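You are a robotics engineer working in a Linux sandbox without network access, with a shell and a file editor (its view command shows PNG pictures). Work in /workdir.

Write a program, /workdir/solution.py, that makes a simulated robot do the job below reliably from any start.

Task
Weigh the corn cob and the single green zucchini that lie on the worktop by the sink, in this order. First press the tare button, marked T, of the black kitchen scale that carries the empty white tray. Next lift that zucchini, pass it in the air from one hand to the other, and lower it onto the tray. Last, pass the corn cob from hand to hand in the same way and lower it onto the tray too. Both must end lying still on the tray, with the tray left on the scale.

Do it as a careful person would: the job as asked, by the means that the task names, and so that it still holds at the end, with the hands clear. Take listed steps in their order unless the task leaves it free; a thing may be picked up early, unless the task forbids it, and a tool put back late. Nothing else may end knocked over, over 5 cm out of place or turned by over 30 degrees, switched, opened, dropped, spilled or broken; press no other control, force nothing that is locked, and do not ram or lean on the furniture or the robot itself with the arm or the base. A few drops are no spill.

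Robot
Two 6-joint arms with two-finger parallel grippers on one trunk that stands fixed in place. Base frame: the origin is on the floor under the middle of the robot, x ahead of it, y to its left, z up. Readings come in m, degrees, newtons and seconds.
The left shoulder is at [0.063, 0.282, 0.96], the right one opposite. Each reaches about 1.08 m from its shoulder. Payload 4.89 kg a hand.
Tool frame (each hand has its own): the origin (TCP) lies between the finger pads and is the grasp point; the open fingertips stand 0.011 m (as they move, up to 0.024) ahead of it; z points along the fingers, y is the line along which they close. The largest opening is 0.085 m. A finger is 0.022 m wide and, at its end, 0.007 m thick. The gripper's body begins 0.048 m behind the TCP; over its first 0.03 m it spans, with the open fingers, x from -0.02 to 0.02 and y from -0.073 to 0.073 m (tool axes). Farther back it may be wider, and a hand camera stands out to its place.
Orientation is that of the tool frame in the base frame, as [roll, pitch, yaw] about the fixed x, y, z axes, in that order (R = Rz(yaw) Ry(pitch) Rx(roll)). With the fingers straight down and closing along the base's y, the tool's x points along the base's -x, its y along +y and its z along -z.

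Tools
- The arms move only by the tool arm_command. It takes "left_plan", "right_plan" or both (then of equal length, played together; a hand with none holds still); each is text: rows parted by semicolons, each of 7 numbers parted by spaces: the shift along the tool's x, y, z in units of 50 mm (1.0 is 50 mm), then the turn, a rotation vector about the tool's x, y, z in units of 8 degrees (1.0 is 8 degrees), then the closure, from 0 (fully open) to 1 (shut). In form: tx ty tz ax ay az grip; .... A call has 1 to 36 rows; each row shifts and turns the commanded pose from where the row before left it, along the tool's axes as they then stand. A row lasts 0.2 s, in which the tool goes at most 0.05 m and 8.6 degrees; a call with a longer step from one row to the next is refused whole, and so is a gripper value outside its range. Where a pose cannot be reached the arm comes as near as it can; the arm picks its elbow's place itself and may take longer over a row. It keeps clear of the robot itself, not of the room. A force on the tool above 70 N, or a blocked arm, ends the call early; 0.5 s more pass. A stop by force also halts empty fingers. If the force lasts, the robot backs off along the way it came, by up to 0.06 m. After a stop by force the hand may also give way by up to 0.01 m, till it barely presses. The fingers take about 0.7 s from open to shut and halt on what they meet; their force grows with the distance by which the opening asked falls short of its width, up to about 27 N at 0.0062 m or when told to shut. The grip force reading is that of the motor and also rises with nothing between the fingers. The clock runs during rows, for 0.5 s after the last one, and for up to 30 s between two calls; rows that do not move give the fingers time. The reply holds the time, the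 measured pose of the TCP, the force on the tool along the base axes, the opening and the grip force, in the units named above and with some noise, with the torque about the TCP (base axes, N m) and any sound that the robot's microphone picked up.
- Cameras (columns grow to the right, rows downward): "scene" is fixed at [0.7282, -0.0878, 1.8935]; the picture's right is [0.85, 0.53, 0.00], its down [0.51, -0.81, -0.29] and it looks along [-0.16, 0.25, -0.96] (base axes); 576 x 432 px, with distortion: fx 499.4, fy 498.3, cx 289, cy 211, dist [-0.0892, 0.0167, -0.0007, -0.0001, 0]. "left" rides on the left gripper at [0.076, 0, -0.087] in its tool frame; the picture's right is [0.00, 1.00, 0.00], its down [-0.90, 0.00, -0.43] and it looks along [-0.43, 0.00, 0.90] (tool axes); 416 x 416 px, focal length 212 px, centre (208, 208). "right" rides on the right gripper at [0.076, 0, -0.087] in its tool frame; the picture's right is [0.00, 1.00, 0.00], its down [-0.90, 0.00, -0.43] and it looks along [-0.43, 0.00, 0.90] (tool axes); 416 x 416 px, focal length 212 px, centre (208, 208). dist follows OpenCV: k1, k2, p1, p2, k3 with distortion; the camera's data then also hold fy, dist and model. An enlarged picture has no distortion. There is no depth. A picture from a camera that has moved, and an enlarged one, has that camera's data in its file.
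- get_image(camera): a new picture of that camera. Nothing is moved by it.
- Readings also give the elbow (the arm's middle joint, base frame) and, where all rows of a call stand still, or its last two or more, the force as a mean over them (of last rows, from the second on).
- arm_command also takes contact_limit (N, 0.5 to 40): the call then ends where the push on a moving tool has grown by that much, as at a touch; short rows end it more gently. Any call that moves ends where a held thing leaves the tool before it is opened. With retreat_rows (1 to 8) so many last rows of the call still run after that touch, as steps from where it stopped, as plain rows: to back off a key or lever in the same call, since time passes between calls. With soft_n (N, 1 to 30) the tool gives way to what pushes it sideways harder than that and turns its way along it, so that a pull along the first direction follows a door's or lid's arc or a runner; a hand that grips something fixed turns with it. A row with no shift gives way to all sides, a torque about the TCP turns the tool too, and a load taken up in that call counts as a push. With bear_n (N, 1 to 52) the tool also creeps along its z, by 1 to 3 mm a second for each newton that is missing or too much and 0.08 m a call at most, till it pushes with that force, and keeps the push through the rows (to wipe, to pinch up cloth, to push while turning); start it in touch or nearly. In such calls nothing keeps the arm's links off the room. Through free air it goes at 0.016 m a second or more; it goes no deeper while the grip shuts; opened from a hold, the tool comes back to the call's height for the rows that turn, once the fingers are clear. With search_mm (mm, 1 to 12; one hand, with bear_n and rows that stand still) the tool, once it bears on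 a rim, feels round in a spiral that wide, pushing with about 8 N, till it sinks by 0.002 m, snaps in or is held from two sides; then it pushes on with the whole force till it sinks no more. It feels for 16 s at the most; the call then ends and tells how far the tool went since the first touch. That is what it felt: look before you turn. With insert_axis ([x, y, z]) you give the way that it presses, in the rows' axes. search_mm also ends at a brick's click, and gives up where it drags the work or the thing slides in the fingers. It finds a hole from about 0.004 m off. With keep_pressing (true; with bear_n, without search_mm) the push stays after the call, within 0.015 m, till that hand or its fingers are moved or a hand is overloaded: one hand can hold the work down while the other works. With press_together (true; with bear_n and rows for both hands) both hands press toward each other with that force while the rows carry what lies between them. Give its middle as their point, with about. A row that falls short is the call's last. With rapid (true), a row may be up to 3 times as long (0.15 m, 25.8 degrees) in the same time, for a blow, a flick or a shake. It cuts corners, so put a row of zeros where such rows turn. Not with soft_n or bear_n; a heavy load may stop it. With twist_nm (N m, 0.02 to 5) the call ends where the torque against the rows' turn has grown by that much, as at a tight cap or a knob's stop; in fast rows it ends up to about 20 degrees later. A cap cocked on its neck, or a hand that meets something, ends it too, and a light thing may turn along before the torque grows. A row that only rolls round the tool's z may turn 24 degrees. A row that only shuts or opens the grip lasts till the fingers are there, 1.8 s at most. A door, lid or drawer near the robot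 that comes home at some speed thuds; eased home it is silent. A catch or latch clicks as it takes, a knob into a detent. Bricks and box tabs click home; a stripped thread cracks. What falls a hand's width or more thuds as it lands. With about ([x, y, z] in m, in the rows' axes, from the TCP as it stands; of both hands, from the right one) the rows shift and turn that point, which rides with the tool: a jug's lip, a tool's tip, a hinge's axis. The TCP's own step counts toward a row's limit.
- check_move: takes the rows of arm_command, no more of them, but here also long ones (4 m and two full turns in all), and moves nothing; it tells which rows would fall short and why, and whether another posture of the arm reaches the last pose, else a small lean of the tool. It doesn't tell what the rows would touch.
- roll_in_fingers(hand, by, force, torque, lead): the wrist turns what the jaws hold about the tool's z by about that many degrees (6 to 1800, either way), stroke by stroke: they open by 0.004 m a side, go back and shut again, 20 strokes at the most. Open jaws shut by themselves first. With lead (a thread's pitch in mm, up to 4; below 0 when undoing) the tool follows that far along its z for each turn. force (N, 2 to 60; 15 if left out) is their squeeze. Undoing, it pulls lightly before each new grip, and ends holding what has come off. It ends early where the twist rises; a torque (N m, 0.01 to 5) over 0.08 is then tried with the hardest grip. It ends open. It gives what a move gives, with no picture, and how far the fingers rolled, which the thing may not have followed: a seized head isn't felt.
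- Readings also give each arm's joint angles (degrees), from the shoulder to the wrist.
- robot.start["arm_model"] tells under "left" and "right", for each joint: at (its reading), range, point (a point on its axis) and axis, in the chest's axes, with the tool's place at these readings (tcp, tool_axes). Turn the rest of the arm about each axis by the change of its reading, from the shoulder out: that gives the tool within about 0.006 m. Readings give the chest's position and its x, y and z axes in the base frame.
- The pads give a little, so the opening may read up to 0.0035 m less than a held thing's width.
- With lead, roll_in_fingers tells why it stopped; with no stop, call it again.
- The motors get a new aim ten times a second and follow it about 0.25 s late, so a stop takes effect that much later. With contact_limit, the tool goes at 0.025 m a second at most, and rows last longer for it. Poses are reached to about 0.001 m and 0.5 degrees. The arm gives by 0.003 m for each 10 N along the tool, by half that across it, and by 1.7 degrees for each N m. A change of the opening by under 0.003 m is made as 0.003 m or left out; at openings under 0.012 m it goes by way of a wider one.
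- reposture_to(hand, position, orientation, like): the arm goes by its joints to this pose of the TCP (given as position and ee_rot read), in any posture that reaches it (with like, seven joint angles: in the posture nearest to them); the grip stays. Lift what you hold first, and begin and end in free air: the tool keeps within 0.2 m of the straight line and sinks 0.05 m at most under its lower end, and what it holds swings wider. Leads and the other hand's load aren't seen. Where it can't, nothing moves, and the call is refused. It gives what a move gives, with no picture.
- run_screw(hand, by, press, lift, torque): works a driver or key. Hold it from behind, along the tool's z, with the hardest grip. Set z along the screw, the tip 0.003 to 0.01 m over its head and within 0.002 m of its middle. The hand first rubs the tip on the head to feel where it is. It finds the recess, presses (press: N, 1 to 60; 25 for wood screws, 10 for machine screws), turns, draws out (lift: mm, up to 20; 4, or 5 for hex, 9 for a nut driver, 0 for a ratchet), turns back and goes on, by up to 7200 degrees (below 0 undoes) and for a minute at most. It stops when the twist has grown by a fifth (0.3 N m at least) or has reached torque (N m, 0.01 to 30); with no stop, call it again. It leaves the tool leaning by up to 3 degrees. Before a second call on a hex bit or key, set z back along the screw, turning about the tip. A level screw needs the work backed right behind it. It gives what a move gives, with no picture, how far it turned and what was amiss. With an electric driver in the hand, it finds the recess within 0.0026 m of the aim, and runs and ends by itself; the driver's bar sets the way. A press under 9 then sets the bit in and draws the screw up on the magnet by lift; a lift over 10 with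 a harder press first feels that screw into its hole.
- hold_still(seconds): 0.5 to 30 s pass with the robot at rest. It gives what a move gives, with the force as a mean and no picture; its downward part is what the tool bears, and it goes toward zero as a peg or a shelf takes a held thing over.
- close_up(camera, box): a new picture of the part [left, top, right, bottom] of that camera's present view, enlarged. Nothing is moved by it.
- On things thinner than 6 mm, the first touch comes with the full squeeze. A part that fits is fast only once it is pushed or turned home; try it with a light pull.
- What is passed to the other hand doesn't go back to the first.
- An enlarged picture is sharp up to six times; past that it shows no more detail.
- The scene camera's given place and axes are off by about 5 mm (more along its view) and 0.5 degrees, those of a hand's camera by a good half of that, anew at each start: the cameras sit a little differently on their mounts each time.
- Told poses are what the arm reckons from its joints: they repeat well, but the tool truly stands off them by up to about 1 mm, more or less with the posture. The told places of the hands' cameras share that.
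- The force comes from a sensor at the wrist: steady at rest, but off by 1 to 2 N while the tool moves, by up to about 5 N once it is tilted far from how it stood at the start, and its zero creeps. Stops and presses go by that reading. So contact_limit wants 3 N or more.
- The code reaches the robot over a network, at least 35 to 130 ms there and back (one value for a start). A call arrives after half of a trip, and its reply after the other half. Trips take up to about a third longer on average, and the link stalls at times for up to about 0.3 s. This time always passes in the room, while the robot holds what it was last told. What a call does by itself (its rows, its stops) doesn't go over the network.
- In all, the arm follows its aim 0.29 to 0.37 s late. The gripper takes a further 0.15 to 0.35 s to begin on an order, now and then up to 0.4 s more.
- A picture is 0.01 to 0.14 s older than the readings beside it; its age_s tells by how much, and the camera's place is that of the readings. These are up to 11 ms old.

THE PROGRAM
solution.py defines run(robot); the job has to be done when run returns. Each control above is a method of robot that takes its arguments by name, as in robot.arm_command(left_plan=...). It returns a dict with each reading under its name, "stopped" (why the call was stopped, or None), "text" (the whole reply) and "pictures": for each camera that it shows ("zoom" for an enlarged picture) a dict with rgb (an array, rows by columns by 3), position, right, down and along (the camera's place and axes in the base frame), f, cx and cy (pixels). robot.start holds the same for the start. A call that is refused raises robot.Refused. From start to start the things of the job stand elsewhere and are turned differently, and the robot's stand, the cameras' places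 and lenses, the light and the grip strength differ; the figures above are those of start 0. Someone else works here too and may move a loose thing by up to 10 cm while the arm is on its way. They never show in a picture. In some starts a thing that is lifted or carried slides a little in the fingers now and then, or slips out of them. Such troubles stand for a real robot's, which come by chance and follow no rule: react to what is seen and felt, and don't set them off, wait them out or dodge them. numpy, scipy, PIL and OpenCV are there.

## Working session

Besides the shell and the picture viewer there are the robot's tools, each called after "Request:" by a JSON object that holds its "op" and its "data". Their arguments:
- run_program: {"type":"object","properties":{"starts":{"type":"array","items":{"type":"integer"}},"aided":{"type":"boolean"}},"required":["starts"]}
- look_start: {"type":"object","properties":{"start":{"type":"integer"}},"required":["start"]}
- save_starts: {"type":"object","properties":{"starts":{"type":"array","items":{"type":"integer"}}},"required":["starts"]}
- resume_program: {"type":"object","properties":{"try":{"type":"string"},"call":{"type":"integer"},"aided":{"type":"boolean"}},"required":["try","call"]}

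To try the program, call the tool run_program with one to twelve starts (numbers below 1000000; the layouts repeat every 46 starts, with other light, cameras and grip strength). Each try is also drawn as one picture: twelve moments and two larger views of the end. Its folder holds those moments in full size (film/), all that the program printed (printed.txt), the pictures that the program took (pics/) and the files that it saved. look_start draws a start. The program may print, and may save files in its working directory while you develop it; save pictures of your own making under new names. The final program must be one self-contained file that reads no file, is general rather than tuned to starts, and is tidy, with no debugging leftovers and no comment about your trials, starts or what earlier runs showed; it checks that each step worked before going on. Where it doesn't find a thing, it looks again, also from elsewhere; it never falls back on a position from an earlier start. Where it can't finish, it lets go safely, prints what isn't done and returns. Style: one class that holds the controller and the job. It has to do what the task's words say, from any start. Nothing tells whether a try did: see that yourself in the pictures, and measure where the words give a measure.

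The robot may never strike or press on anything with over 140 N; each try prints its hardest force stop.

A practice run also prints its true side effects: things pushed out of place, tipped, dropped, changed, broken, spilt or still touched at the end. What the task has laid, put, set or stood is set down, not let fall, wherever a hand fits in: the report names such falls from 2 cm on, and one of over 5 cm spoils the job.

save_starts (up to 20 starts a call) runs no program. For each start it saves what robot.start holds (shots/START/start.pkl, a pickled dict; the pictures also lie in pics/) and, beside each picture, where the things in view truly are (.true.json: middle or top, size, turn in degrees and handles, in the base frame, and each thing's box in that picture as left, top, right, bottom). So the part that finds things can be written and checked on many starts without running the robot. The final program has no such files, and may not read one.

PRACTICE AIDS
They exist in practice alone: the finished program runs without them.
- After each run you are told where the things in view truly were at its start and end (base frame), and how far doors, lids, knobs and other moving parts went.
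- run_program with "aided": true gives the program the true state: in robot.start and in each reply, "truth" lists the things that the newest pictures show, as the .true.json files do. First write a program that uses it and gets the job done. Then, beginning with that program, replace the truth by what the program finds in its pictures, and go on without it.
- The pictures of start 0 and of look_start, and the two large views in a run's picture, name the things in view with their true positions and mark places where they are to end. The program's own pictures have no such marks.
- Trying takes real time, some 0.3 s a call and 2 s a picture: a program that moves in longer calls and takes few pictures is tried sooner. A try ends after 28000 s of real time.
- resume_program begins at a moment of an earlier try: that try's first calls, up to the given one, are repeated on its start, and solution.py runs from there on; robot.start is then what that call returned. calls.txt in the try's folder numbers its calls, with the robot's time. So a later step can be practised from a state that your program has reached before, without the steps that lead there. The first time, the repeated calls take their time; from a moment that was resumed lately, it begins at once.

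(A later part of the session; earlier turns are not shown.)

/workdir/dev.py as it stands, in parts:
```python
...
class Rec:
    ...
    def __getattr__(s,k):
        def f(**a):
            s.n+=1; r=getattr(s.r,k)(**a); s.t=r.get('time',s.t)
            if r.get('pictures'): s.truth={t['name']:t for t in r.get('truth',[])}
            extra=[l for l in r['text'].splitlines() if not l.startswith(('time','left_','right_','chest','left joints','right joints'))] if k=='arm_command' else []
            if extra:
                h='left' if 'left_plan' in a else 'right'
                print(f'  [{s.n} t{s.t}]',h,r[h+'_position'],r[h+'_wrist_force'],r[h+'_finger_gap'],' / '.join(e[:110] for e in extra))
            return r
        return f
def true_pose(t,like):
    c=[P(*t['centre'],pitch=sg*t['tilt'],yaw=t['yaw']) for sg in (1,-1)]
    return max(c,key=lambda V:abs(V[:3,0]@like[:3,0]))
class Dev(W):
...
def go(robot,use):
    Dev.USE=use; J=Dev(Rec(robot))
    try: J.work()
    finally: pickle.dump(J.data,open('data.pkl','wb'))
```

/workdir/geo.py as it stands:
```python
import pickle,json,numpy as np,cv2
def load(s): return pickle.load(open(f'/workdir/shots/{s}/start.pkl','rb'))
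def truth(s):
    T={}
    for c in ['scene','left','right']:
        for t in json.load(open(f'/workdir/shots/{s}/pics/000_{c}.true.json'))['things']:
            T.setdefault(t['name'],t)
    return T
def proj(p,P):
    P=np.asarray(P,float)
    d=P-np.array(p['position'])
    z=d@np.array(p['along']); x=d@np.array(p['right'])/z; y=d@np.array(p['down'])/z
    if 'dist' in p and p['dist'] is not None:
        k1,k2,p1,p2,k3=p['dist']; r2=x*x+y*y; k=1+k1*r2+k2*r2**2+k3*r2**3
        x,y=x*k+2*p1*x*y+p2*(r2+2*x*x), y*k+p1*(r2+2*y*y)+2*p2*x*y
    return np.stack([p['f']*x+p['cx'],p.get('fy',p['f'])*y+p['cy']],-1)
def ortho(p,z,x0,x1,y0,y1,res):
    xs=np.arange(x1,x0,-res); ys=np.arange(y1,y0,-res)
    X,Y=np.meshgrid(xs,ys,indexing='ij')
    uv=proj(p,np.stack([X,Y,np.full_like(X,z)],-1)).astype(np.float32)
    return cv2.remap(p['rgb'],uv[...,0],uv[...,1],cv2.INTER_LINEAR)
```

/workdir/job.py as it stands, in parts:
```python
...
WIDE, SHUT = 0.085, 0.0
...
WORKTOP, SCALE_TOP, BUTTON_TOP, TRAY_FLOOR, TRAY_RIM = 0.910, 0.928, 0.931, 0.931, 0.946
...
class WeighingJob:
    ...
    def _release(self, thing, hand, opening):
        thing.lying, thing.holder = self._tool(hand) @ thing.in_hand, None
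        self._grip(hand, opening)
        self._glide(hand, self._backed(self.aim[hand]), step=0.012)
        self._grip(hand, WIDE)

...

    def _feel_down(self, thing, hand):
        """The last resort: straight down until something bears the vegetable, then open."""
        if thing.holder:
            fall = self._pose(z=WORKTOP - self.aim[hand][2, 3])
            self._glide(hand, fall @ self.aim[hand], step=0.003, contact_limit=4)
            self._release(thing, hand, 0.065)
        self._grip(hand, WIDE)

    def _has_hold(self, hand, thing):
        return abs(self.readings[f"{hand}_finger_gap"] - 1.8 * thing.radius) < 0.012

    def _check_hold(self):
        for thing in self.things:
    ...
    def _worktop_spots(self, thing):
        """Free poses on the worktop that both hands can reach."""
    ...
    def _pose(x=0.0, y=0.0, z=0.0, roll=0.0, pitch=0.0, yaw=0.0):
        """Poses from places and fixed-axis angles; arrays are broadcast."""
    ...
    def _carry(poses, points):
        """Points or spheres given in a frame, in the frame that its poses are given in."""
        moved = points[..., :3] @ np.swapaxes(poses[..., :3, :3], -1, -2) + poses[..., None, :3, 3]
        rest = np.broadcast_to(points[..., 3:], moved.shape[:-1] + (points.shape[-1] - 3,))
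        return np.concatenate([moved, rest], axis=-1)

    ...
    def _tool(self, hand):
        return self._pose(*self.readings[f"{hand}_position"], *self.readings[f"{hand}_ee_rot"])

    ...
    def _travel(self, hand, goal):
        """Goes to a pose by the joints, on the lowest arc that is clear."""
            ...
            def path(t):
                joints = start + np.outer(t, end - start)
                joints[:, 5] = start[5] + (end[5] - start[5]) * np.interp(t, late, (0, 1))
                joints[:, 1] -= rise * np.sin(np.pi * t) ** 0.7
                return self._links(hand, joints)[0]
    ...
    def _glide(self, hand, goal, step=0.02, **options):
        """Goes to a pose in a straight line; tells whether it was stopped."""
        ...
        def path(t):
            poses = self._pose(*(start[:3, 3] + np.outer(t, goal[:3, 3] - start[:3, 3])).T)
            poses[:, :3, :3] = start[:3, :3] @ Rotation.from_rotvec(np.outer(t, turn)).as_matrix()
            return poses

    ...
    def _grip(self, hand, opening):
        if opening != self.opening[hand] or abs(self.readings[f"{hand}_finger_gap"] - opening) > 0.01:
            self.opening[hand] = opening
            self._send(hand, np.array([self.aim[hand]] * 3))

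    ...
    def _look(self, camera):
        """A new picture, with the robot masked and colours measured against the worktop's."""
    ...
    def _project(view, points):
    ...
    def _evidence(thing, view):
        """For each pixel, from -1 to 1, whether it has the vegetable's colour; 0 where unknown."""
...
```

View /workdir/runs/006_start0/film.png

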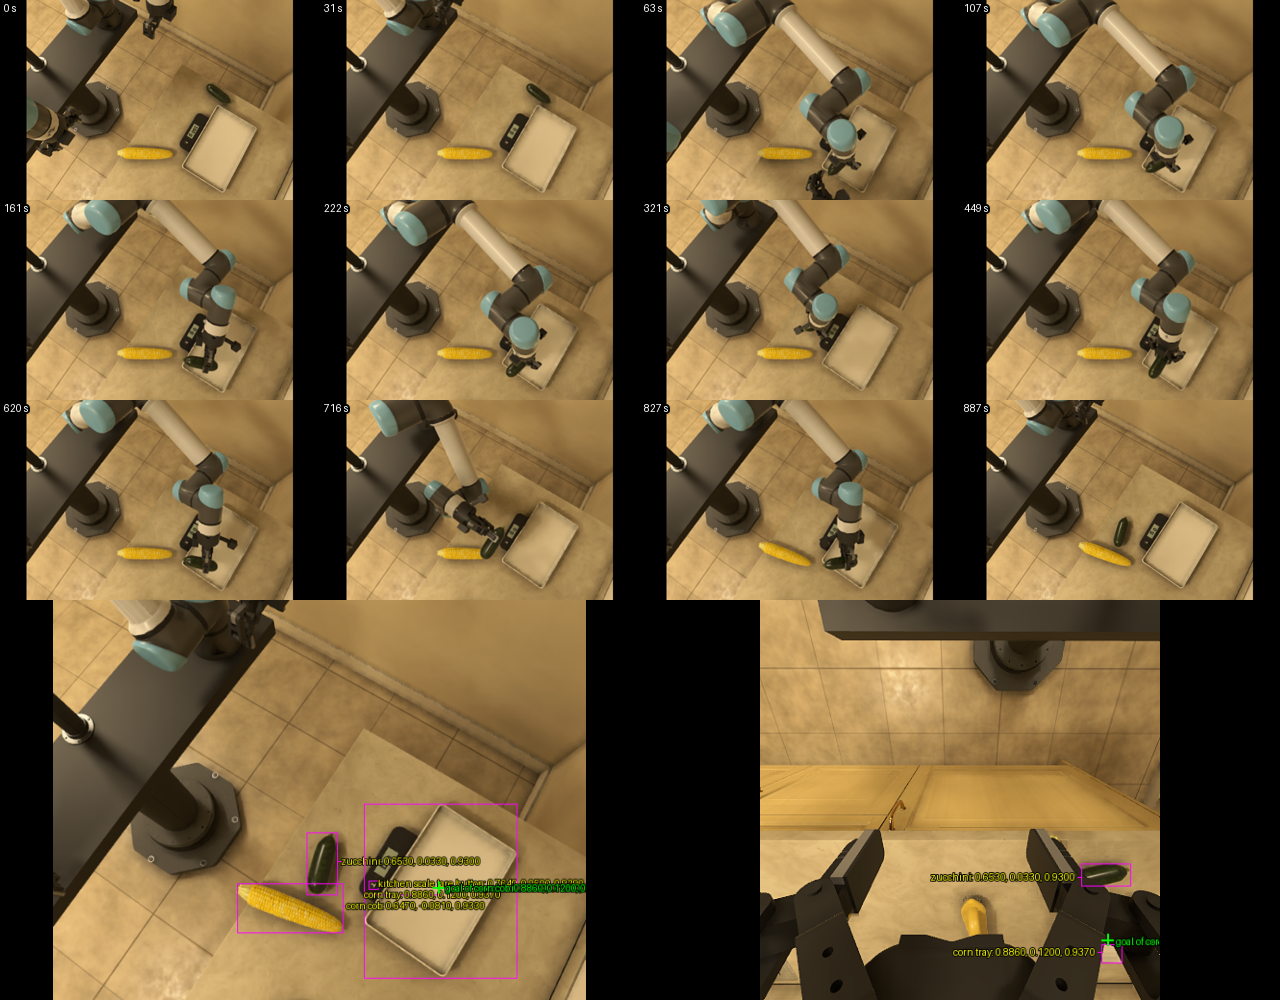

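```bash
cd /workdir && cat fake.py && cat tmp/f.py | head -60 && python3 - <<'E'
import pickle,numpy as np
D=pickle.load(open('runs/006_start0/data.pkl','rb'))
for i,d in enumerate(D[:24]):
    print(i,d['kind'],d.get('name'),[ (v['camera'],v['n']) for v in d['views']], {k:v for k,v in (d.get('truth') or {}).items() if k not in('name',)})
E
sed -n 80,200p runs/006_start0/printed.txt | grep -v "track\[" | cut -c1-260 | head -60
```

```text
"""Offline stand-in that serves the saved start pictures."""
import sys; sys.path.insert(0,'/workdir')
from geo import *
import job
class Still:
    class Refused(Exception): pass
    def __init__(s,n): s.start=load(n)
    def get_image(s,camera): return {'pictures':{camera:s.start['pictures'][camera]}}
    def close_up(s,camera,box):
        p=s.start['pictures'][camera]; k=4
        x0,y0,x1,y1=box; q=dict(p); q.pop('fy',0); q.pop('dist',0)
        K=np.array([[p['f'],0,p['cx']],[0,p.get('fy',p['f']),p['cy']],[0,0,1]]); K2=np.array([[p['f']*k,0,(p['cx']-x0)*k],[0,p['f']*k,(p['cy']-y0)*k],[0,0,1]])
        m=cv2.initUndistortRectifyMap(K,np.array(p.get('dist',[0]*5),float),None,K2,((x1-x0)*k,(y1-y0)*k),cv2.CV_32FC1)
        q.update(rgb=cv2.remap(p['rgb'],*m,cv2.INTER_CUBIC),f=K2[0,0],cx=K2[0,2],cy=K2[1,2]); return {'pictures':{'zoom':q}}
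def yaw(P): return np.degrees(np.arctan2(P[1,0],P[0,0]))
def wrap(a): return (a+180)%360-180
import sys,time; sys.path.insert(0,'/workdir')
from fake import *
class D(job.WeighingJob):
    def _match(s,*a,**k):
        r=super()._match(*a,**k); s.log.append((r[0][:2,3].round(3).tolist(),round(yaw(r[0])),round(r[1],2))); return r
ims=[]
for s in range(30):
    J=D(Still(s)); J.log=[]; T=truth(s)
    v=J._look('scene'); ok=J._find_scale(v); f=[J._find(t,v) for t in J.things]
    print(s,ok,f,[l[2] for l in J.log], J.log if not(ok and all(f)) else '')
    if s in (2,13):
        e=J._evidence(J.things[0],v); ims.append(np.hstack([v.rgb*(1-0.5*v.hidden[...,None]),np.repeat(128+127*e[...,None],3,2)]))
cv2.imwrite('tmp/m.png',np.vstack(ims).astype(np.uint8)[...,::-1])
0 panel None [('scene', 0)] {}
1 find zucchini [('scene', 5)] {'centre': [0.778, 0.303, 0.933], 'size': [0.131, 0.045, 0.045], 'yaw': -8.0, 'tilt': 0, 'foot_top_z': [0.91, 0.955]}
2 find corn cob [('scene', 5)] {'centre': [0.647, -0.078, 0.933], 'size': [0.224, 0.048, 0.048], 'yaw': 31.0, 'tilt': 2, 'foot_top_z': [0.905, 0.961]}
3 panel None [('left', 8)] {}
4 panel None [('left', 15)] {}
5 panel None [('scene', 0)] {}
6 find zucchini [('scene', 17)] {'centre': [0.778, 0.303, 0.933], 'size': [0.131, 0.045, 0.045], 'yaw': -8.0, 'tilt': 0, 'foot_top_z': [0.91, 0.955]}
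7 find corn cob [('scene', 17)] {'centre': [0.647, -0.078, 0.933], 'size': [0.224, 0.048, 0.048], 'yaw': 31.0, 'tilt': 2, 'foot_top_z': [0.905, 0.961]}
8 find zucchini [('left', 20)] {'centre': [0.778, 0.303, 0.933], 'size': [0.131, 0.045, 0.045], 'yaw': -8.0, 'tilt': 0, 'foot_top_z': [0.91, 0.955]}
9 track zucchini [('left', 24)] {'centre': [0.778, 0.303, 0.933], 'size': [0.131, 0.045, 0.045], 'yaw': -7.0, 'tilt': 0, 'foot_top_z': [0.91, 0.955]}
10 track zucchini [('left', 26)] {'centre': [0.779, 0.302, 0.992], 'size': [0.131, 0.045, 0.045], 'yaw': -7.0, 'tilt': 0, 'foot_top_z': [0.969, 1.015]}
11 track zucchini [('left', 29), ('right', 30)] {'centre': [0.84, 0.0, 1.021], 'size': [0.131, 0.045, 0.045], 'yaw': -104.0, 'tilt': 15, 'foot_top_z': [0.992, 1.049]}
12 track zucchini [('left', 32)] {'centre': [0.84, 0.0, 1.021], 'size': [0.131, 0.045, 0.045], 'yaw': -104.0, 'tilt': 15, 'foot_top_z': [0.993, 1.049]}
13 track zucchini [('left', 35), ('right', 36)] {'centre': [0.84, -0.001, 1.02], 'size': [0.131, 0.045, 0.045], 'yaw': -108.0, 'tilt': 21, 'foot_top_z': [0.977, 1.063]}
14 track zucchini [('left', 38)] {'centre': [0.84, -0.001, 1.02], 'size': [0.131, 0.045, 0.045], 'yaw': -108.0, 'tilt': 21, 'foot_top_z': [0.977, 1.063]}
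15 track zucchini [('left', 41), ('right', 42)] {'centre': [0.84, 0.0, 1.02], 'size': [0.131, 0.045, 0.045], 'yaw': -89.0, 'tilt': 34, 'foot_top_z': [0.964, 1.076]}
16 track zucchini [('left', 44)] {'centre': [0.84, 0.0, 1.02], 'size': [0.131, 0.045, 0.045], 'yaw': -89.0, 'tilt': 34, 'foot_top_z': [0.964, 1.076]}
17 track zucchini [('left', 47), ('right', 48)] {'centre': [0.84, 0.0, 1.021], 'size': [0.131, 0.045, 0.045], 'yaw': -119.0, 'tilt': 15, 'foot_top_z': [0.993, 1.049]}
18 track zucchini [('left', 50)] {'centre': [0.84, 0.0, 1.021], 'size': [0.131, 0.045, 0.045], 'yaw': -119.0, 'tilt': 15, 'foot_top_z': [0.993, 1.049]}
19 track zucchini [('left', 53), ('right', 54)] {'centre': [0.84, 0.0, 1.02], 'size': [0.131, 0.045, 0.045], 'yaw': -108.0, 'tilt': 21, 'foot_top_z': [0.977, 1.064]}
20 track zucchini [('left', 56)] {'centre': [0.84, 0.0, 1.02], 'size': [0.131, 0.045, 0.045], 'yaw': -108.0, 'tilt': 21, 'foot_top_z': [0.977, 1.064]}
21 track zucchini [('left', 60), ('right', 61)] {'centre': [0.841, -0.001, 1.021], 'size': [0.131, 0.045, 0.045], 'yaw': -160.0, 'tilt': 45, 'foot_top_z': [0.985, 1.057]}
22 track zucchini [('left', 64)] {'centre': [0.841, -0.001, 1.021], 'size': [0.131, 0.045, 0.045], 'yaw': -160.0, 'tilt': 45, 'foot_top_z': [0.985, 1.057]}
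23 panel None [('scene', 0)] {}
Weighing the zucchini: the second hand got no hold.
Setting the zucchini down: no place for it can be reached.
  [228 t625.8] left [0.861, 0.0089, 0.9669] [0.3, 1.4, 0.5] 0.0423 stopped in row 23 (left hand): the force on the tool changed by as much as was asked; the commanded pose now l
  panel scene [ 1.5 -0.3] 0.0 False
  find[233] scene zucchini [0.847, -0.005, 0.955] -179.0 0 err [ 1. -1. -2.] 0
  find[233] scene corn cob [0.647, -0.078, 0.933] 31.0 2 err [ 1. -1.  1.] 0
  find[236] left zucchini [0.847, -0.005, 0.955] -179.0 0 err [-4.  0. -2.] 0
Weighing the zucchini: the hands cannot meet on it as it is held.
Setting the zucchini down: no place for it can be reached.
  [262 t721.3] left [0.7047, 0.0227, 1.1198] [-3.1, 1.6, -5.9] 0.0405 the left forearm leant on something, up to 77 N / hardest press of base, trunk or arm so far: 76 N / stops so far: 1 / stopped in row 9 (left hand): the arm was blocked (forearm on something
  [263 t723.0] left [0.7047, 0.0227, 1.1199] [-3.0, 1.8, -4.0] 0.0651 hardest press of base, trunk or arm so far: 76 N / stops so far: 1
  [264 t726.3] left [0.6261, 0.0303, 1.1072] [-2.6, 1.3, -3.6] 0.0651 hardest press of base, trunk or arm so far: 76 N / stops so far: 1
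  [265 t728.0] left [0.6262, 0.0304, 1.1072] [-2.8, 1.8, -3.4] 0.0851 hardest press of base, trunk or arm so far: 76 N / stops so far: 1
  [266 t736.3] left [0.3694, 0.297, 1.2239] [-0.3, 0.4, -0.1] 0.0851 hardest press of base, trunk or arm so far: 76 N / stops so far: 1
  [267 t738.0] left [0.3599, 0.2989, 1.2005] [-0.7, 0.3, 0.6] 0.0851 hardest press of base, trunk or arm so far: 76 N / stops so far: 1
  panel scene [ 1.5 -0.3] 0.0 True
  find[268] scene zucchini [0.623, 0.036, 0.93] -107.0 63 err [-0. -2.  2.] 0
  find[268] scene corn cob [0.647, -0.081, 0.933] 12.0 23 err [ 1. -1.  1.] 0
  [270 t743.7] left [0.6287, 0.0545, 1.0169] [-0.7, 0.6, 0.2] 0.0851 hardest press of base, trunk or arm so far: 76 N / stops so far: 1
  find[271] left zucchini [0.623, 0.036, 0.93] -107.0 63 err [-0.  0.  2.] 0
  [272 t745.8] left [0.6285, 0.0554, 0.987] [-0.6, 0.6, 0.6] 0.0851 hardest press of base, trunk or arm so far: 76 N / stops so far: 1
  [273 t749.1] left [0.6298, 0.0562, 0.9366] [-0.7, 0.6, 1.2] 0.0851 hardest press of base, trunk or arm so far: 76 N / stops so far: 1
  [274 t751.2] left [0.6299, 0.0562, 0.9369] [-0.6, 0.3, 0.9] 0.0423 hardest press of base, trunk or arm so far: 76 N / stops so far: 1
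  [276 t754.3] left [0.6294, 0.0562, 0.9964] [-0.7, 0.4, -1.6] 0.0423 hardest press of base, trunk or arm so far: 76 N / stops so far: 1
  [278 t761.7] left [0.832, 0.0131, 1.0043] [-0.1, 2.9, -2.2] 0.0423 hardest press of base, trunk or arm so far: 76 N / stops so far: 1
  [279 t768.1] right [0.8381, -0.0799, 1.0876] [0.3, -1.1, -0.1] 0.0851 hardest press of base, trunk or arm so far: 76 N / stops so far: 1
  [282 t775.1] right [0.3592, -0.3, 1.2001] [0.5, -0.3, 0.4] 0.0851 hardest press of base, trunk or arm so far: 76 N / stops so far: 1
  [284 t782.9] left [0.8471, 0.0193, 1.0295] [-1.6, 1.4, -2.2] 0.0423 hardest press of base, trunk or arm so far: 76 N / stops so far: 1
  [285 t788.2] right [0.8235, -0.0711, 1.0879] [0.7, -1.5, -0.4] 0.0851 hardest press of base, trunk or arm so far: 76 N / stops so far: 1
  [288 t793.7] right [0.3594, -0.2997, 1.2001] [0.3, -0.1, 0.4] 0.0851 hardest press of base, trunk or arm so far: 76 N / stops so far: 1
  [290 t798.1] left [0.8531, 0.017, 1.0233] [0.0, 2.3, -2.5] 0.0423 hardest press of base, trunk or arm so far: 76 N / stops so far: 1
  [291 t803.3] right [0.8245, -0.0701, 1.0883] [0.5, -1.3, -0.7] 0.0851 hardest press of base, trunk or arm so far: 76 N / stops so far: 1
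  [294 t808.8] right [0.3591, -0.2996, 1.2002] [0.3, 0.0, 0.4] 0.0851 hardest press of base, trunk or arm so far: 76 N / stops so far: 1
  [296 t812.9] left [0.8544, 0.0164, 1.0278] [-0.8, 1.9, -2.9] 0.0423 hardest press of base, trunk or arm so far: 76 N / stops so far: 1
  [297 t817.9] right [0.8066, -0.0643, 1.0885] [0.5, -1.4, 0.2] 0.0851 hardest press of base, trunk or arm so far: 76 N / stops so far: 1
  [300 t823.2] right [0.3592, -0.2997, 1.201] [0.0, -0.1, 0.8] 0.0851 hardest press of base, trunk or arm so far: 76 N / stops so far: 1
  [302 t827.3] left [0.854, 0.0178, 1.0239] [-0.1, 2.3, -2.3] 0.0423 hardest press of base, trunk or arm so far: 76 N / stops so far: 1
  [303 t832.5] right [0.8248, -0.0698, 1.0883] [0.4, -1.7, -0.3] 0.0851 hardest press of base, trunk or arm so far: 76 N / stops so far: 1
  [306 t838.1] right [0.3597, -0.2997, 1.2004] [0.0, 0.0, 0.6] 0.0851 hardest press of base, trunk or arm so far: 76 N / stops so far: 1
  [308 t842.1] left [0.8537, 0.0162, 1.0276] [-0.4, 2.1, -2.6] 0.0423 hardest press of base, trunk or arm so far: 76 N / stops so far: 1
  [309 t847.2] right [0.8064, -0.0645, 1.0882] [0.3, -1.4, 0.0] 0.0851 hardest press of base, trunk or arm so far: 76 N / stops so far: 1
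  [312 t852.5] right [0.3591, -0.2988, 1.2007] [0.4, 0.1, 0.4] 0.0851 hardest press of base, trunk or arm so far: 76 N / stops so far: 1
Weighing the zucchini: the second hand got no hold.
  [314 t859.0] left [0.6884, 0.0696, 0.9961] [0.0, 0.7, -1.5] 0.0423 hardest press of base, trunk or arm so far: 76 N / stops so far: 1
  [316 t867.5] left [0.7069, 0.0538, 1.0305] [0.2, 3.0, -2.3] 0.0423 hardest press of base, trunk or arm so far: 76 N / stops so far: 1
  [317 t871.6] left [0.6963, 0.0565, 1.0133] [0.4, 2.8, -2.4] 0.0423 hardest press of base, trunk or arm so far: 76 N / stops so far: 1
Setting the zucchini down: no place for it can be reached.
  [319 t874.7] left [0.6961, 0.0566, 0.987] [0.6, 2.8, -0.5] 0.0423 hardest press of base, trunk or arm so far: 76 N / stops so far: 1 / stopped in row 12 (left hand): the force on the tool changed by as much as was asked; the commanded pose now l
  [320 t876.4] left [0.6961, 0.0566, 0.987] [0.1, 2.8, -1.1] 0.0655 hardest press of base, trunk or arm so far: 76 N / stops so far: 1
  [321 t879.8] left [0.663, 0.1128, 1.032] [0.5, 2.7, -1.9] 0.0655 hardest press of base, trunk or arm so far: 76 N / stops so far: 1
  [322 t881.8] left [0.663, 0.1129, 1.0321] [0.5, 2.7, -1.7] 0.0851 hardest press of base, trunk or arm so far: 76 N / stops so far: 1
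  [323 t886.6] left [0.3616, 0.3011, 1.2015] [0.5, 0.6, -0.4] 0.0851 hardest press of base, trunk or arm so far: 76 N / stops so far: 1
  panel scene [ 1.5 -0.3] 0.0 True
  find[324] scene zucchini [0.653, 0.033, 0.93] 107.0 160 err [ 0. -1.  2.] 0
  find[324] scene corn cob [0.647, -0.081, 0.933] 12.0 23 err [ 1. -0.  1.] 0
Giving up: the zucchini could not be put on the tray.
Not done: weighing the zucchini; weighing the corn cob.
```

```bash
cd /workdir && grep -n "forearm" runs/006_start0/printed.txt | cut -c1-600; sed -n 255,266p runs/006_start0/calls.txt | cut -c1-300
cat > replay.py <<'E'
"""Rebuilds a controller and its views from a record in data.pkl."""
import sys,pickle; sys.path.insert(0,'/workdir')
import numpy as np, cv2, job
from numpy.linalg import inv,norm
from types import SimpleNamespace
W=job.WeighingJob; P=W._pose
class R:
    class Refused(Exception): pass
class Re(W):
    def __init__(s,d):
        r=R(); r.start=d['readings']; s.d=d
        r.get_image=lambda camera:{'pictures':{camera:next(v for v in d['views'] if v['camera']==camera)}}
        super().__init__(r); s.scale,s.tray=d['scale'],d['tray']
        for t,(l,h,i) in zip(s.things,d['things']): t.lying,t.holder,t.in_hand=l,h,i
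        s.thing=next(t for t in s.things if t.name==d['name'])
    def _view(s,camera,p):
        v=SimpleNamespace(**p); v.rgb=v.rgb.astype(np.float32); return v
def outline(J,im,v,t,pose,col,k=1):
    px=J._project(v,J._carry(pose,t.skin)); h=cv2.convexHull(((px+0.5)*k*16).astype(np.int32))
    cv2.polylines(im,[h],True,col,1,cv2.LINE_AA,4)
E
cat > tmp/g.py <<'E'
import sys; sys.path.insert(0,'/workdir')
from replay import *
D=pickle.load(open('runs/006_start0/data.pkl','rb'))
H=D[9]['things'][0][2]
ims=[]
for i in (9,10,11,15):
    J=Re(D[i]); t=J.thing; t.in_hand=H
    for p in D[i]['views']:
        v=J._look(p['camera']); im=np.clip(v.rgb*1.3,0,255).astype(np.uint8).copy()
        outline(J,im,v,t,J._tool(t.holder)@H,(255,0,0))
        e=J._evidence(t,v); ims.append(np.vstack([im,np.repeat(128+127*e[...,None],3,2).astype(np.uint8)]))
cv2.imwrite('tmp/m.png',np.hstack(ims[:4])[...,::-1])
E
python3 tmp/g.py
```

```text
109:  [262 t721.3] left [0.7047, 0.0227, 1.1198] [-3.1, 1.6, -5.9] 0.0405 the left forearm leant on something, up to 77 N / hardest press of base, trunk or arm so far: 76 N / stops so far: 1 / stopped in row 9 (left hand): the arm was blocked (forearm on something outside); the commanded pose is now th
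255 698.2 s get_image
256 704.0 s arm_command
257 709.8 s arm_command
258 709.9 s get_image
259 710.0 s get_image
260 716.0 s arm_command
261 716.0 s get_image
262 721.3 s arm_command
263 723.0 s arm_command
264 726.3 s arm_command
265 728.0 s arm_command
266 736.3 s arm_command
```

View /workdir/tmp/m.png

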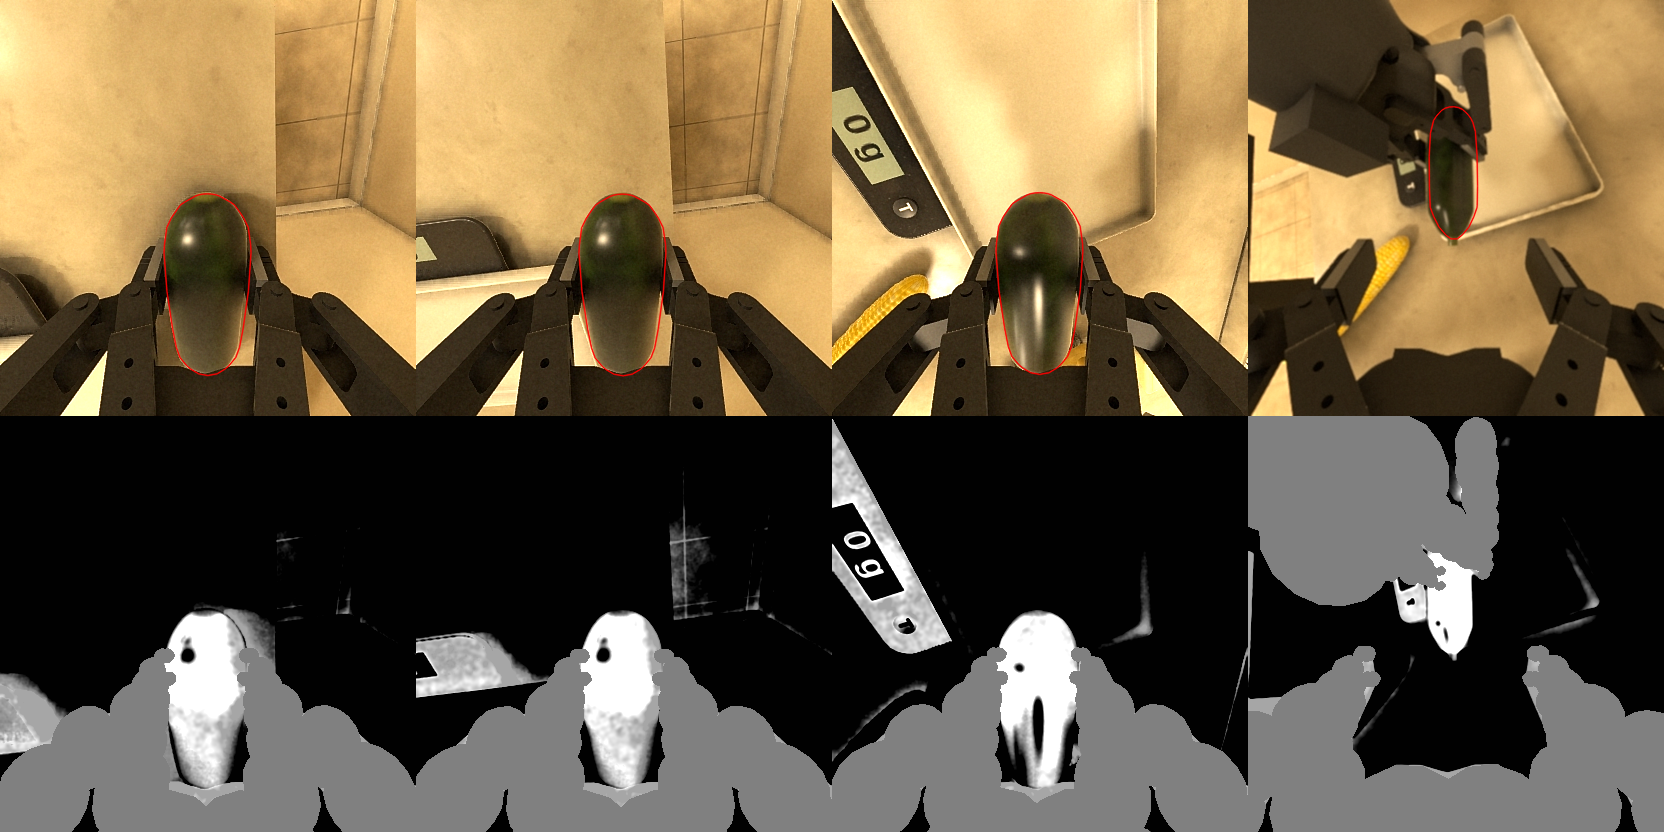

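```bash
cd /workdir && python3 - <<'E'
import re
s=open('dev.py').read()
s=s.replace("""def true_pose(t,like):
    c=[P(*t['centre'],pitch=sg*t['tilt'],yaw=t['yaw']) for sg in (1,-1)]
    return max(c,key=lambda V:abs(V[:3,0]@like[:3,0]))""","""def true_pitch(t):
    L,w,_=t['size']; ext=t['foot_top_z'][1]-t['foot_top_z'][0]; ct=abs(np.cos(np.radians(t['tilt'])))
    p=np.radians(np.arange(0,min(t['tilt'],180-t['tilt'])+0.01,0.25)); cr=np.clip(ct/np.cos(p),0,1)
    e=L*np.sin(p)+w*np.cos(p)*(cr+np.sqrt(1-cr**2))
    ok=np.nonzero(e>=ext-0.0005)[0]
    return np.degrees(p[ok[0]] if len(ok) else p[e.argmax()])
def true_pose(t,like):
    c=[P(*t['centre'],pitch=sg*true_pitch(t),yaw=t['yaw']) for sg in (1,-1)]
    return max(c,key=lambda V:abs(V[:3,0]@like[:3,0]))""")
s=s.replace("if not l.startswith(('time','left_','right_','chest','left joints','right joints'))]","if not l.startswith(('time','left_','right_','chest','left joints','right joints','hardest press','stops so far'))]")
s=s.replace("' / '.join(e[:110] for e in extra)","' / '.join(e[:90] for e in extra)")
open('dev.py','w').write(s)

s=open('job.py').read()
old=s[s.index("    def _feel_down(self, thing, hand):"):s.index("    def _has_hold(self")]
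new='''    def _feel_down(self, thing, hand):
        """The last resort: with the fingers pointing down, sinks until the worktop is felt."""
        if thing.holder:
            spots, cost = self._worktop_spots(thing)
            x, y = spots[cost.argmin(), :2, 3]
            self._travel(hand, self._pose(x, y, WORKTOP + 0.17, roll=180, yaw=180))
            lowest = self._pose(x, y, WORKTOP + 0.02, roll=180, yaw=180)
            self._glide(hand, lowest, step=0.003, contact_limit=5)
            self._release(thing, hand, 0.065)
        self._grip(hand, WIDE)

'''
s=s.replace(old,new)
open('job.py','w').write(s)
E
cat solution.py
```

```text
import sys; sys.path.insert(0,'/workdir')
import dev
def run(robot): dev.go(robot,True)
```

Request:
{"op": "run_program", "data": {"starts": [0,1], "aided": true}}

```text
start 0: the program ran to its end; ended at 177 s after 83 calls; force stops 0; side effects: none; picture: runs/007_start0/film.png
truly, at the start (base frame, m): kitchen scale tare button middle [0.764, 0.05, 0.929], slid to -0.0 (shut 0.0, open 0.002); zucchini middle [0.778, 0.303, 0.933], turned -8.0 degrees; corn tray middle [0.89, 0.105, 0.937], turned -90.0 degrees; corn cob middle [0.647, -0.078, 0.933], turned 31.0 degrees
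truly, at the end (base frame, m): kitchen scale tare button middle [0.764, 0.05, 0.929], slid to -0.0 (shut 0.0, open 0.002); zucchini middle [0.923, 0.053, 0.954], turned -104.0 degrees; corn tray middle [0.89, 0.105, 0.937], turned -90.0 degrees; corn cob middle [0.857, 0.102, 0.955], turned 90.0 degrees
truly, parts that move: kitchen scale tare button slides from 0 (shut) to 2 (open) mm: -0 at the start, -0 to 2 on the way, -0 at the end; sink unit cupboard door turns from 0 (shut) to 94 (open) degrees: 0 at the start, 0 to 0 on the way, 0 at the end
 scene zucchini [0.778, 0.303, 0.933] -8.0 0 err [ 3.  3. -1.] 0
  find[17] scene corn cob [0.647, -0.078, 0.933] 31.0 2 err [1. 1. 1.] 0
  find[20] left zucchini [0.778, 0.303, 0.933] -8.0 0 err [ 0.  0. -1.] 0
  track[24] ['left'] gap 0.0423 true-prior [-0.  0. -1.] 1 err [-3. -0.  7.] -1 skew 1
  track[26] ['left'] gap 0.0423 true-prior [-0.  0.  0.] 0 err [-2. -0.  6.] 0 skew 1
  track[30] ['left', 'right'] gap 0.0423 true-prior [-1.  0. -0.] 0 err [-1. -0. -1.] 3 skew 1
  track[37] ['right', 'left'] gap 0.04 true-prior [-0. -2.  0.] -1 err [0. 2. 1.] -2 skew -1
The zucchini has passed from the left hand to the right.
  track[40] ['right'] gap 0.04 true-prior [-0. -2. -0.] 0 err [ 3.  2. 11.] -19 skew -1
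  [42 t90.7] right [0.92, 0.0243, 0.9613] [1.0, -1.3, 0.5] 0.04 stopped in row 12 (right hand): the force on the tool changed by as much as was asked; the
  panel scene [1.5 1.2] 0.0 False
  find[47] scene zucchini [0.923, 0.053, 0.954] -104.0 46 err [ 3.  0. -1.] 1
  find[47] scene corn cob [0.647, -0.078, 0.933] 31.0 2 err [1. 1. 1.] 0
The zucchini lies on the tray.
  panel scene [1.5 1.2] 0.0 False
  find[49] scene zucchini [0.923, 0.053, 0.954] -104.0 46 err [ 3.  0. -1.] 1
  find[49] scene corn cob [0.647, -0.078, 0.933] 31.0 2 err [1. 1. 1.] 0
  find[52] right corn cob [0.647, -0.078, 0.933] 31.0 2 err [5. 5. 1.] 0
  track[56] ['right'] gap 0.0471 true-prior [-0. -1. -0.] 0 err [-12.   1.   7.] -6 skew 1
  track[58] ['right'] gap 0.0471 true-prior [ 1. -1. -1.] 0 err [-13.   1.   8.] -5 skew 1
  track[62] ['right', 'left'] gap 0.0471 true-prior [-1. -1.  0.] 0 err [-7.  1.  3.] -1 skew 1
  track[69] ['left', 'right'] gap 0.0455 true-prior [1. 1. 1.] 0 err [-1. -1.  1.] 1 skew 0
The corn cob has passed from the right hand to the left.
  track[72] ['left'] gap 0.0455 true-prior [-0.  0. -1.] 0 err [ 1. -0.  5.] -4 skew 0
  [74 t161.2] left [0.8553, 0.1193, 0.9606] [0.1, 0.9, -1.5] 0.0455 stopped in row 13 (left hand): the force on the tool changed by as much as was asked; the 
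  panel scene [1.5 1.2] 0.0 False
  find[79] scene zucchini [0.923, 0.053, 0.954] -104.0 46 err [ 2. -1. -1.] 0
  find[79] scene corn cob [0.857, 0.102, 0.955] 90.0 79 err [ 4.  3. -0.] 0
The corn cob lies on the tray.
  panel scene [1.5 1.2] 0.0 False
  find[82] scene zucchini [0.923, 0.053, 0.954] -104.0 46 err [ 2.  0. -1.] 0
  find[82] scene corn cob [0.857, 0.102, 0.955] 90.0 79 err [ 4.  3. -0.] 0
Done: the zucchini and the corn cob lie still on the tared scale's tray.

start 1: the program ran to its end; ended at 193 s after 85 calls; force stops 0; side effects: none; picture: runs/007_start1/film.png
truly, at the start (base frame, m): kitchen scale tare button middle [0.834, -0.025, 0.929], slid to -0.0 (shut 0.0, open 0.002); zucchini middle [1.001, 0.349, 0.933], turned -144.0 degrees; corn tray middle [0.96, 0.03, 0.937], turned -90.0 degrees; corn cob middle [0.931, -0.18, 0.933], turned 180.0 degrees
truly, at the end (base frame, m): kitchen scale tare button middle [0.834, -0.025, 0.929], slid to -0.0 (shut 0.0, open 0.002); zucchini middle [0.957, -0.054, 0.954], turned -1.0 degrees; corn tray middle [0.96, 0.03, 0.937], turned -90.0 degrees; corn cob middle [0.962, 0.054, 0.955], turned -45.0 degrees
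truly, parts that move: kitchen scale tare button slides from 0 (shut) to 2 (open) mm: -0 at the start, -0 to 2 on the way, -0 at the end
001, 0.349, 0.933] -144.0 0 err [ 0. -1. -1.] 0
  find[17] scene corn cob [0.931, -0.18, 0.933] 180.0 2 err [-1.  3.  1.] 0
  find[20] left zucchini [1.001, 0.349, 0.933] -144.0 0 err [-0.  1. -1.] 0
  track[24] ['left'] gap 0.0403 true-prior [-0.  1. -0.] -1 err [11. -1.  8.] -29 skew 0
  track[26] ['left'] gap 0.0403 true-prior [1. 0. 1.] 0 err [ 6. -0.  5.] -18 skew 0
  track[30] ['left', 'right'] gap 0.0403 true-prior [-1. -0.  0.] 0 err [7. 0. 2.] -15 skew 0
  track[37] ['right', 'left'] gap 0.0403 true-prior [-1. -0.  1.] -1 err [5. 0. 4.] -7 skew 0
The zucchini has passed from the left hand to the right.
  track[41] ['right'] gap 0.0403 true-prior [-0. -1. -0.] -1 err [21.  1. 23.] -46 skew 0
  [43 t101.7] right [0.931, -0.0458, 0.9636] [0.0, -1.1, -0.4] 0.0403 stopped in row 11 (right hand): the force on the tool changed by as much as was asked; the
  panel scene [0.5 0.5] 0.0 False
  find[48] scene zucchini [0.957, -0.054, 0.954] -1.0 46 err [ 1.  0. -1.] 0
  find[48] scene corn cob [0.931, -0.18, 0.933] 180.0 2 err [-1.  3.  1.] 0
The zucchini lies on the tray.
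  panel scene [0.5 0.5] 0.0 False
  find[50] scene zucchini [0.957, -0.054, 0.954] -1.0 46 err [ 0.  0. -1.] 0
  find[50] scene corn cob [0.931, -0.18, 0.933] 180.0 2 err [-1.  3.  1.] 0
  find[53] right corn cob [0.931, -0.18, 0.933] 180.0 2 err [-1.  1.  1.] 0
  track[58] ['right'] gap 0.044 true-prior [-0. -1.  1.] -4 err [ 7.  1. 25.] -17 skew 0
  track[60] ['right'] gap 0.044 true-prior [ 0. -1. -0.] 0 err [ 6.  1. 24.] -9 skew 0
  track[64] ['right', 'left'] gap 0.044 true-prior [-0. -0.  1.] 3 err [1. 0. 2.] 1 skew -1
  track[71] ['left', 'right'] gap 0.0473 true-prior [ 0. -0.  1.] 1 err [ 0.  0. -0.] -1 skew -1
The corn cob has passed from the right hand to the left.
  track[74] ['left'] gap 0.0473 true-prior [-1.  0. -1.] 0 err [20. -0. 25.] 10 skew 0
  [76 t175.9] left [0.9497, 0.0631, 0.9597] [-0.4, 0.4, -0.9] 0.0473 stopped in row 13 (left hand): the force on the tool changed by as much as was asked; the 
  panel scene [0.5 0.5] 0.0 False
  find[81] scene zucchini [0.957, -0.054, 0.954] -1.0 46 err [ 1.  0. -1.] 0
  find[81] scene corn cob [0.962, 0.054, 0.955] -45.0 35 err [ 2. -1. -0.] 0
The corn cob lies on the tray.
  panel scene [0.7 0.5] 0.3 False
  find[84] scene zucchini [0.957, -0.054, 0.954] -1.0 46 err [ 1.  0. -1.] 0
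  find[84] scene corn cob [0.962, 0.054, 0.955] -45.0 35 err [ 2. -1. -0.] 0
Done: the zucchini and the corn cob lie still on the tared scale's tray.
```

```bash
cd /workdir && python3 - <<'E'
s=open('dev.py').read()
s=s.replace("W=job.WeighingJob;","import builtins\nLOG=None\ndef print(*a):\n    builtins.print(*a,file=LOG,flush=True)\ndef both(*a):\n    builtins.print(*a); print(*a)\njob.print=both\nW=job.WeighingJob;")
s=s.replace("    Dev.USE=use;","    global LOG; LOG=open('log.txt','w')\n    Dev.USE=use;")
open('dev.py','w').write(s)
E
```

```text
(no output)
```

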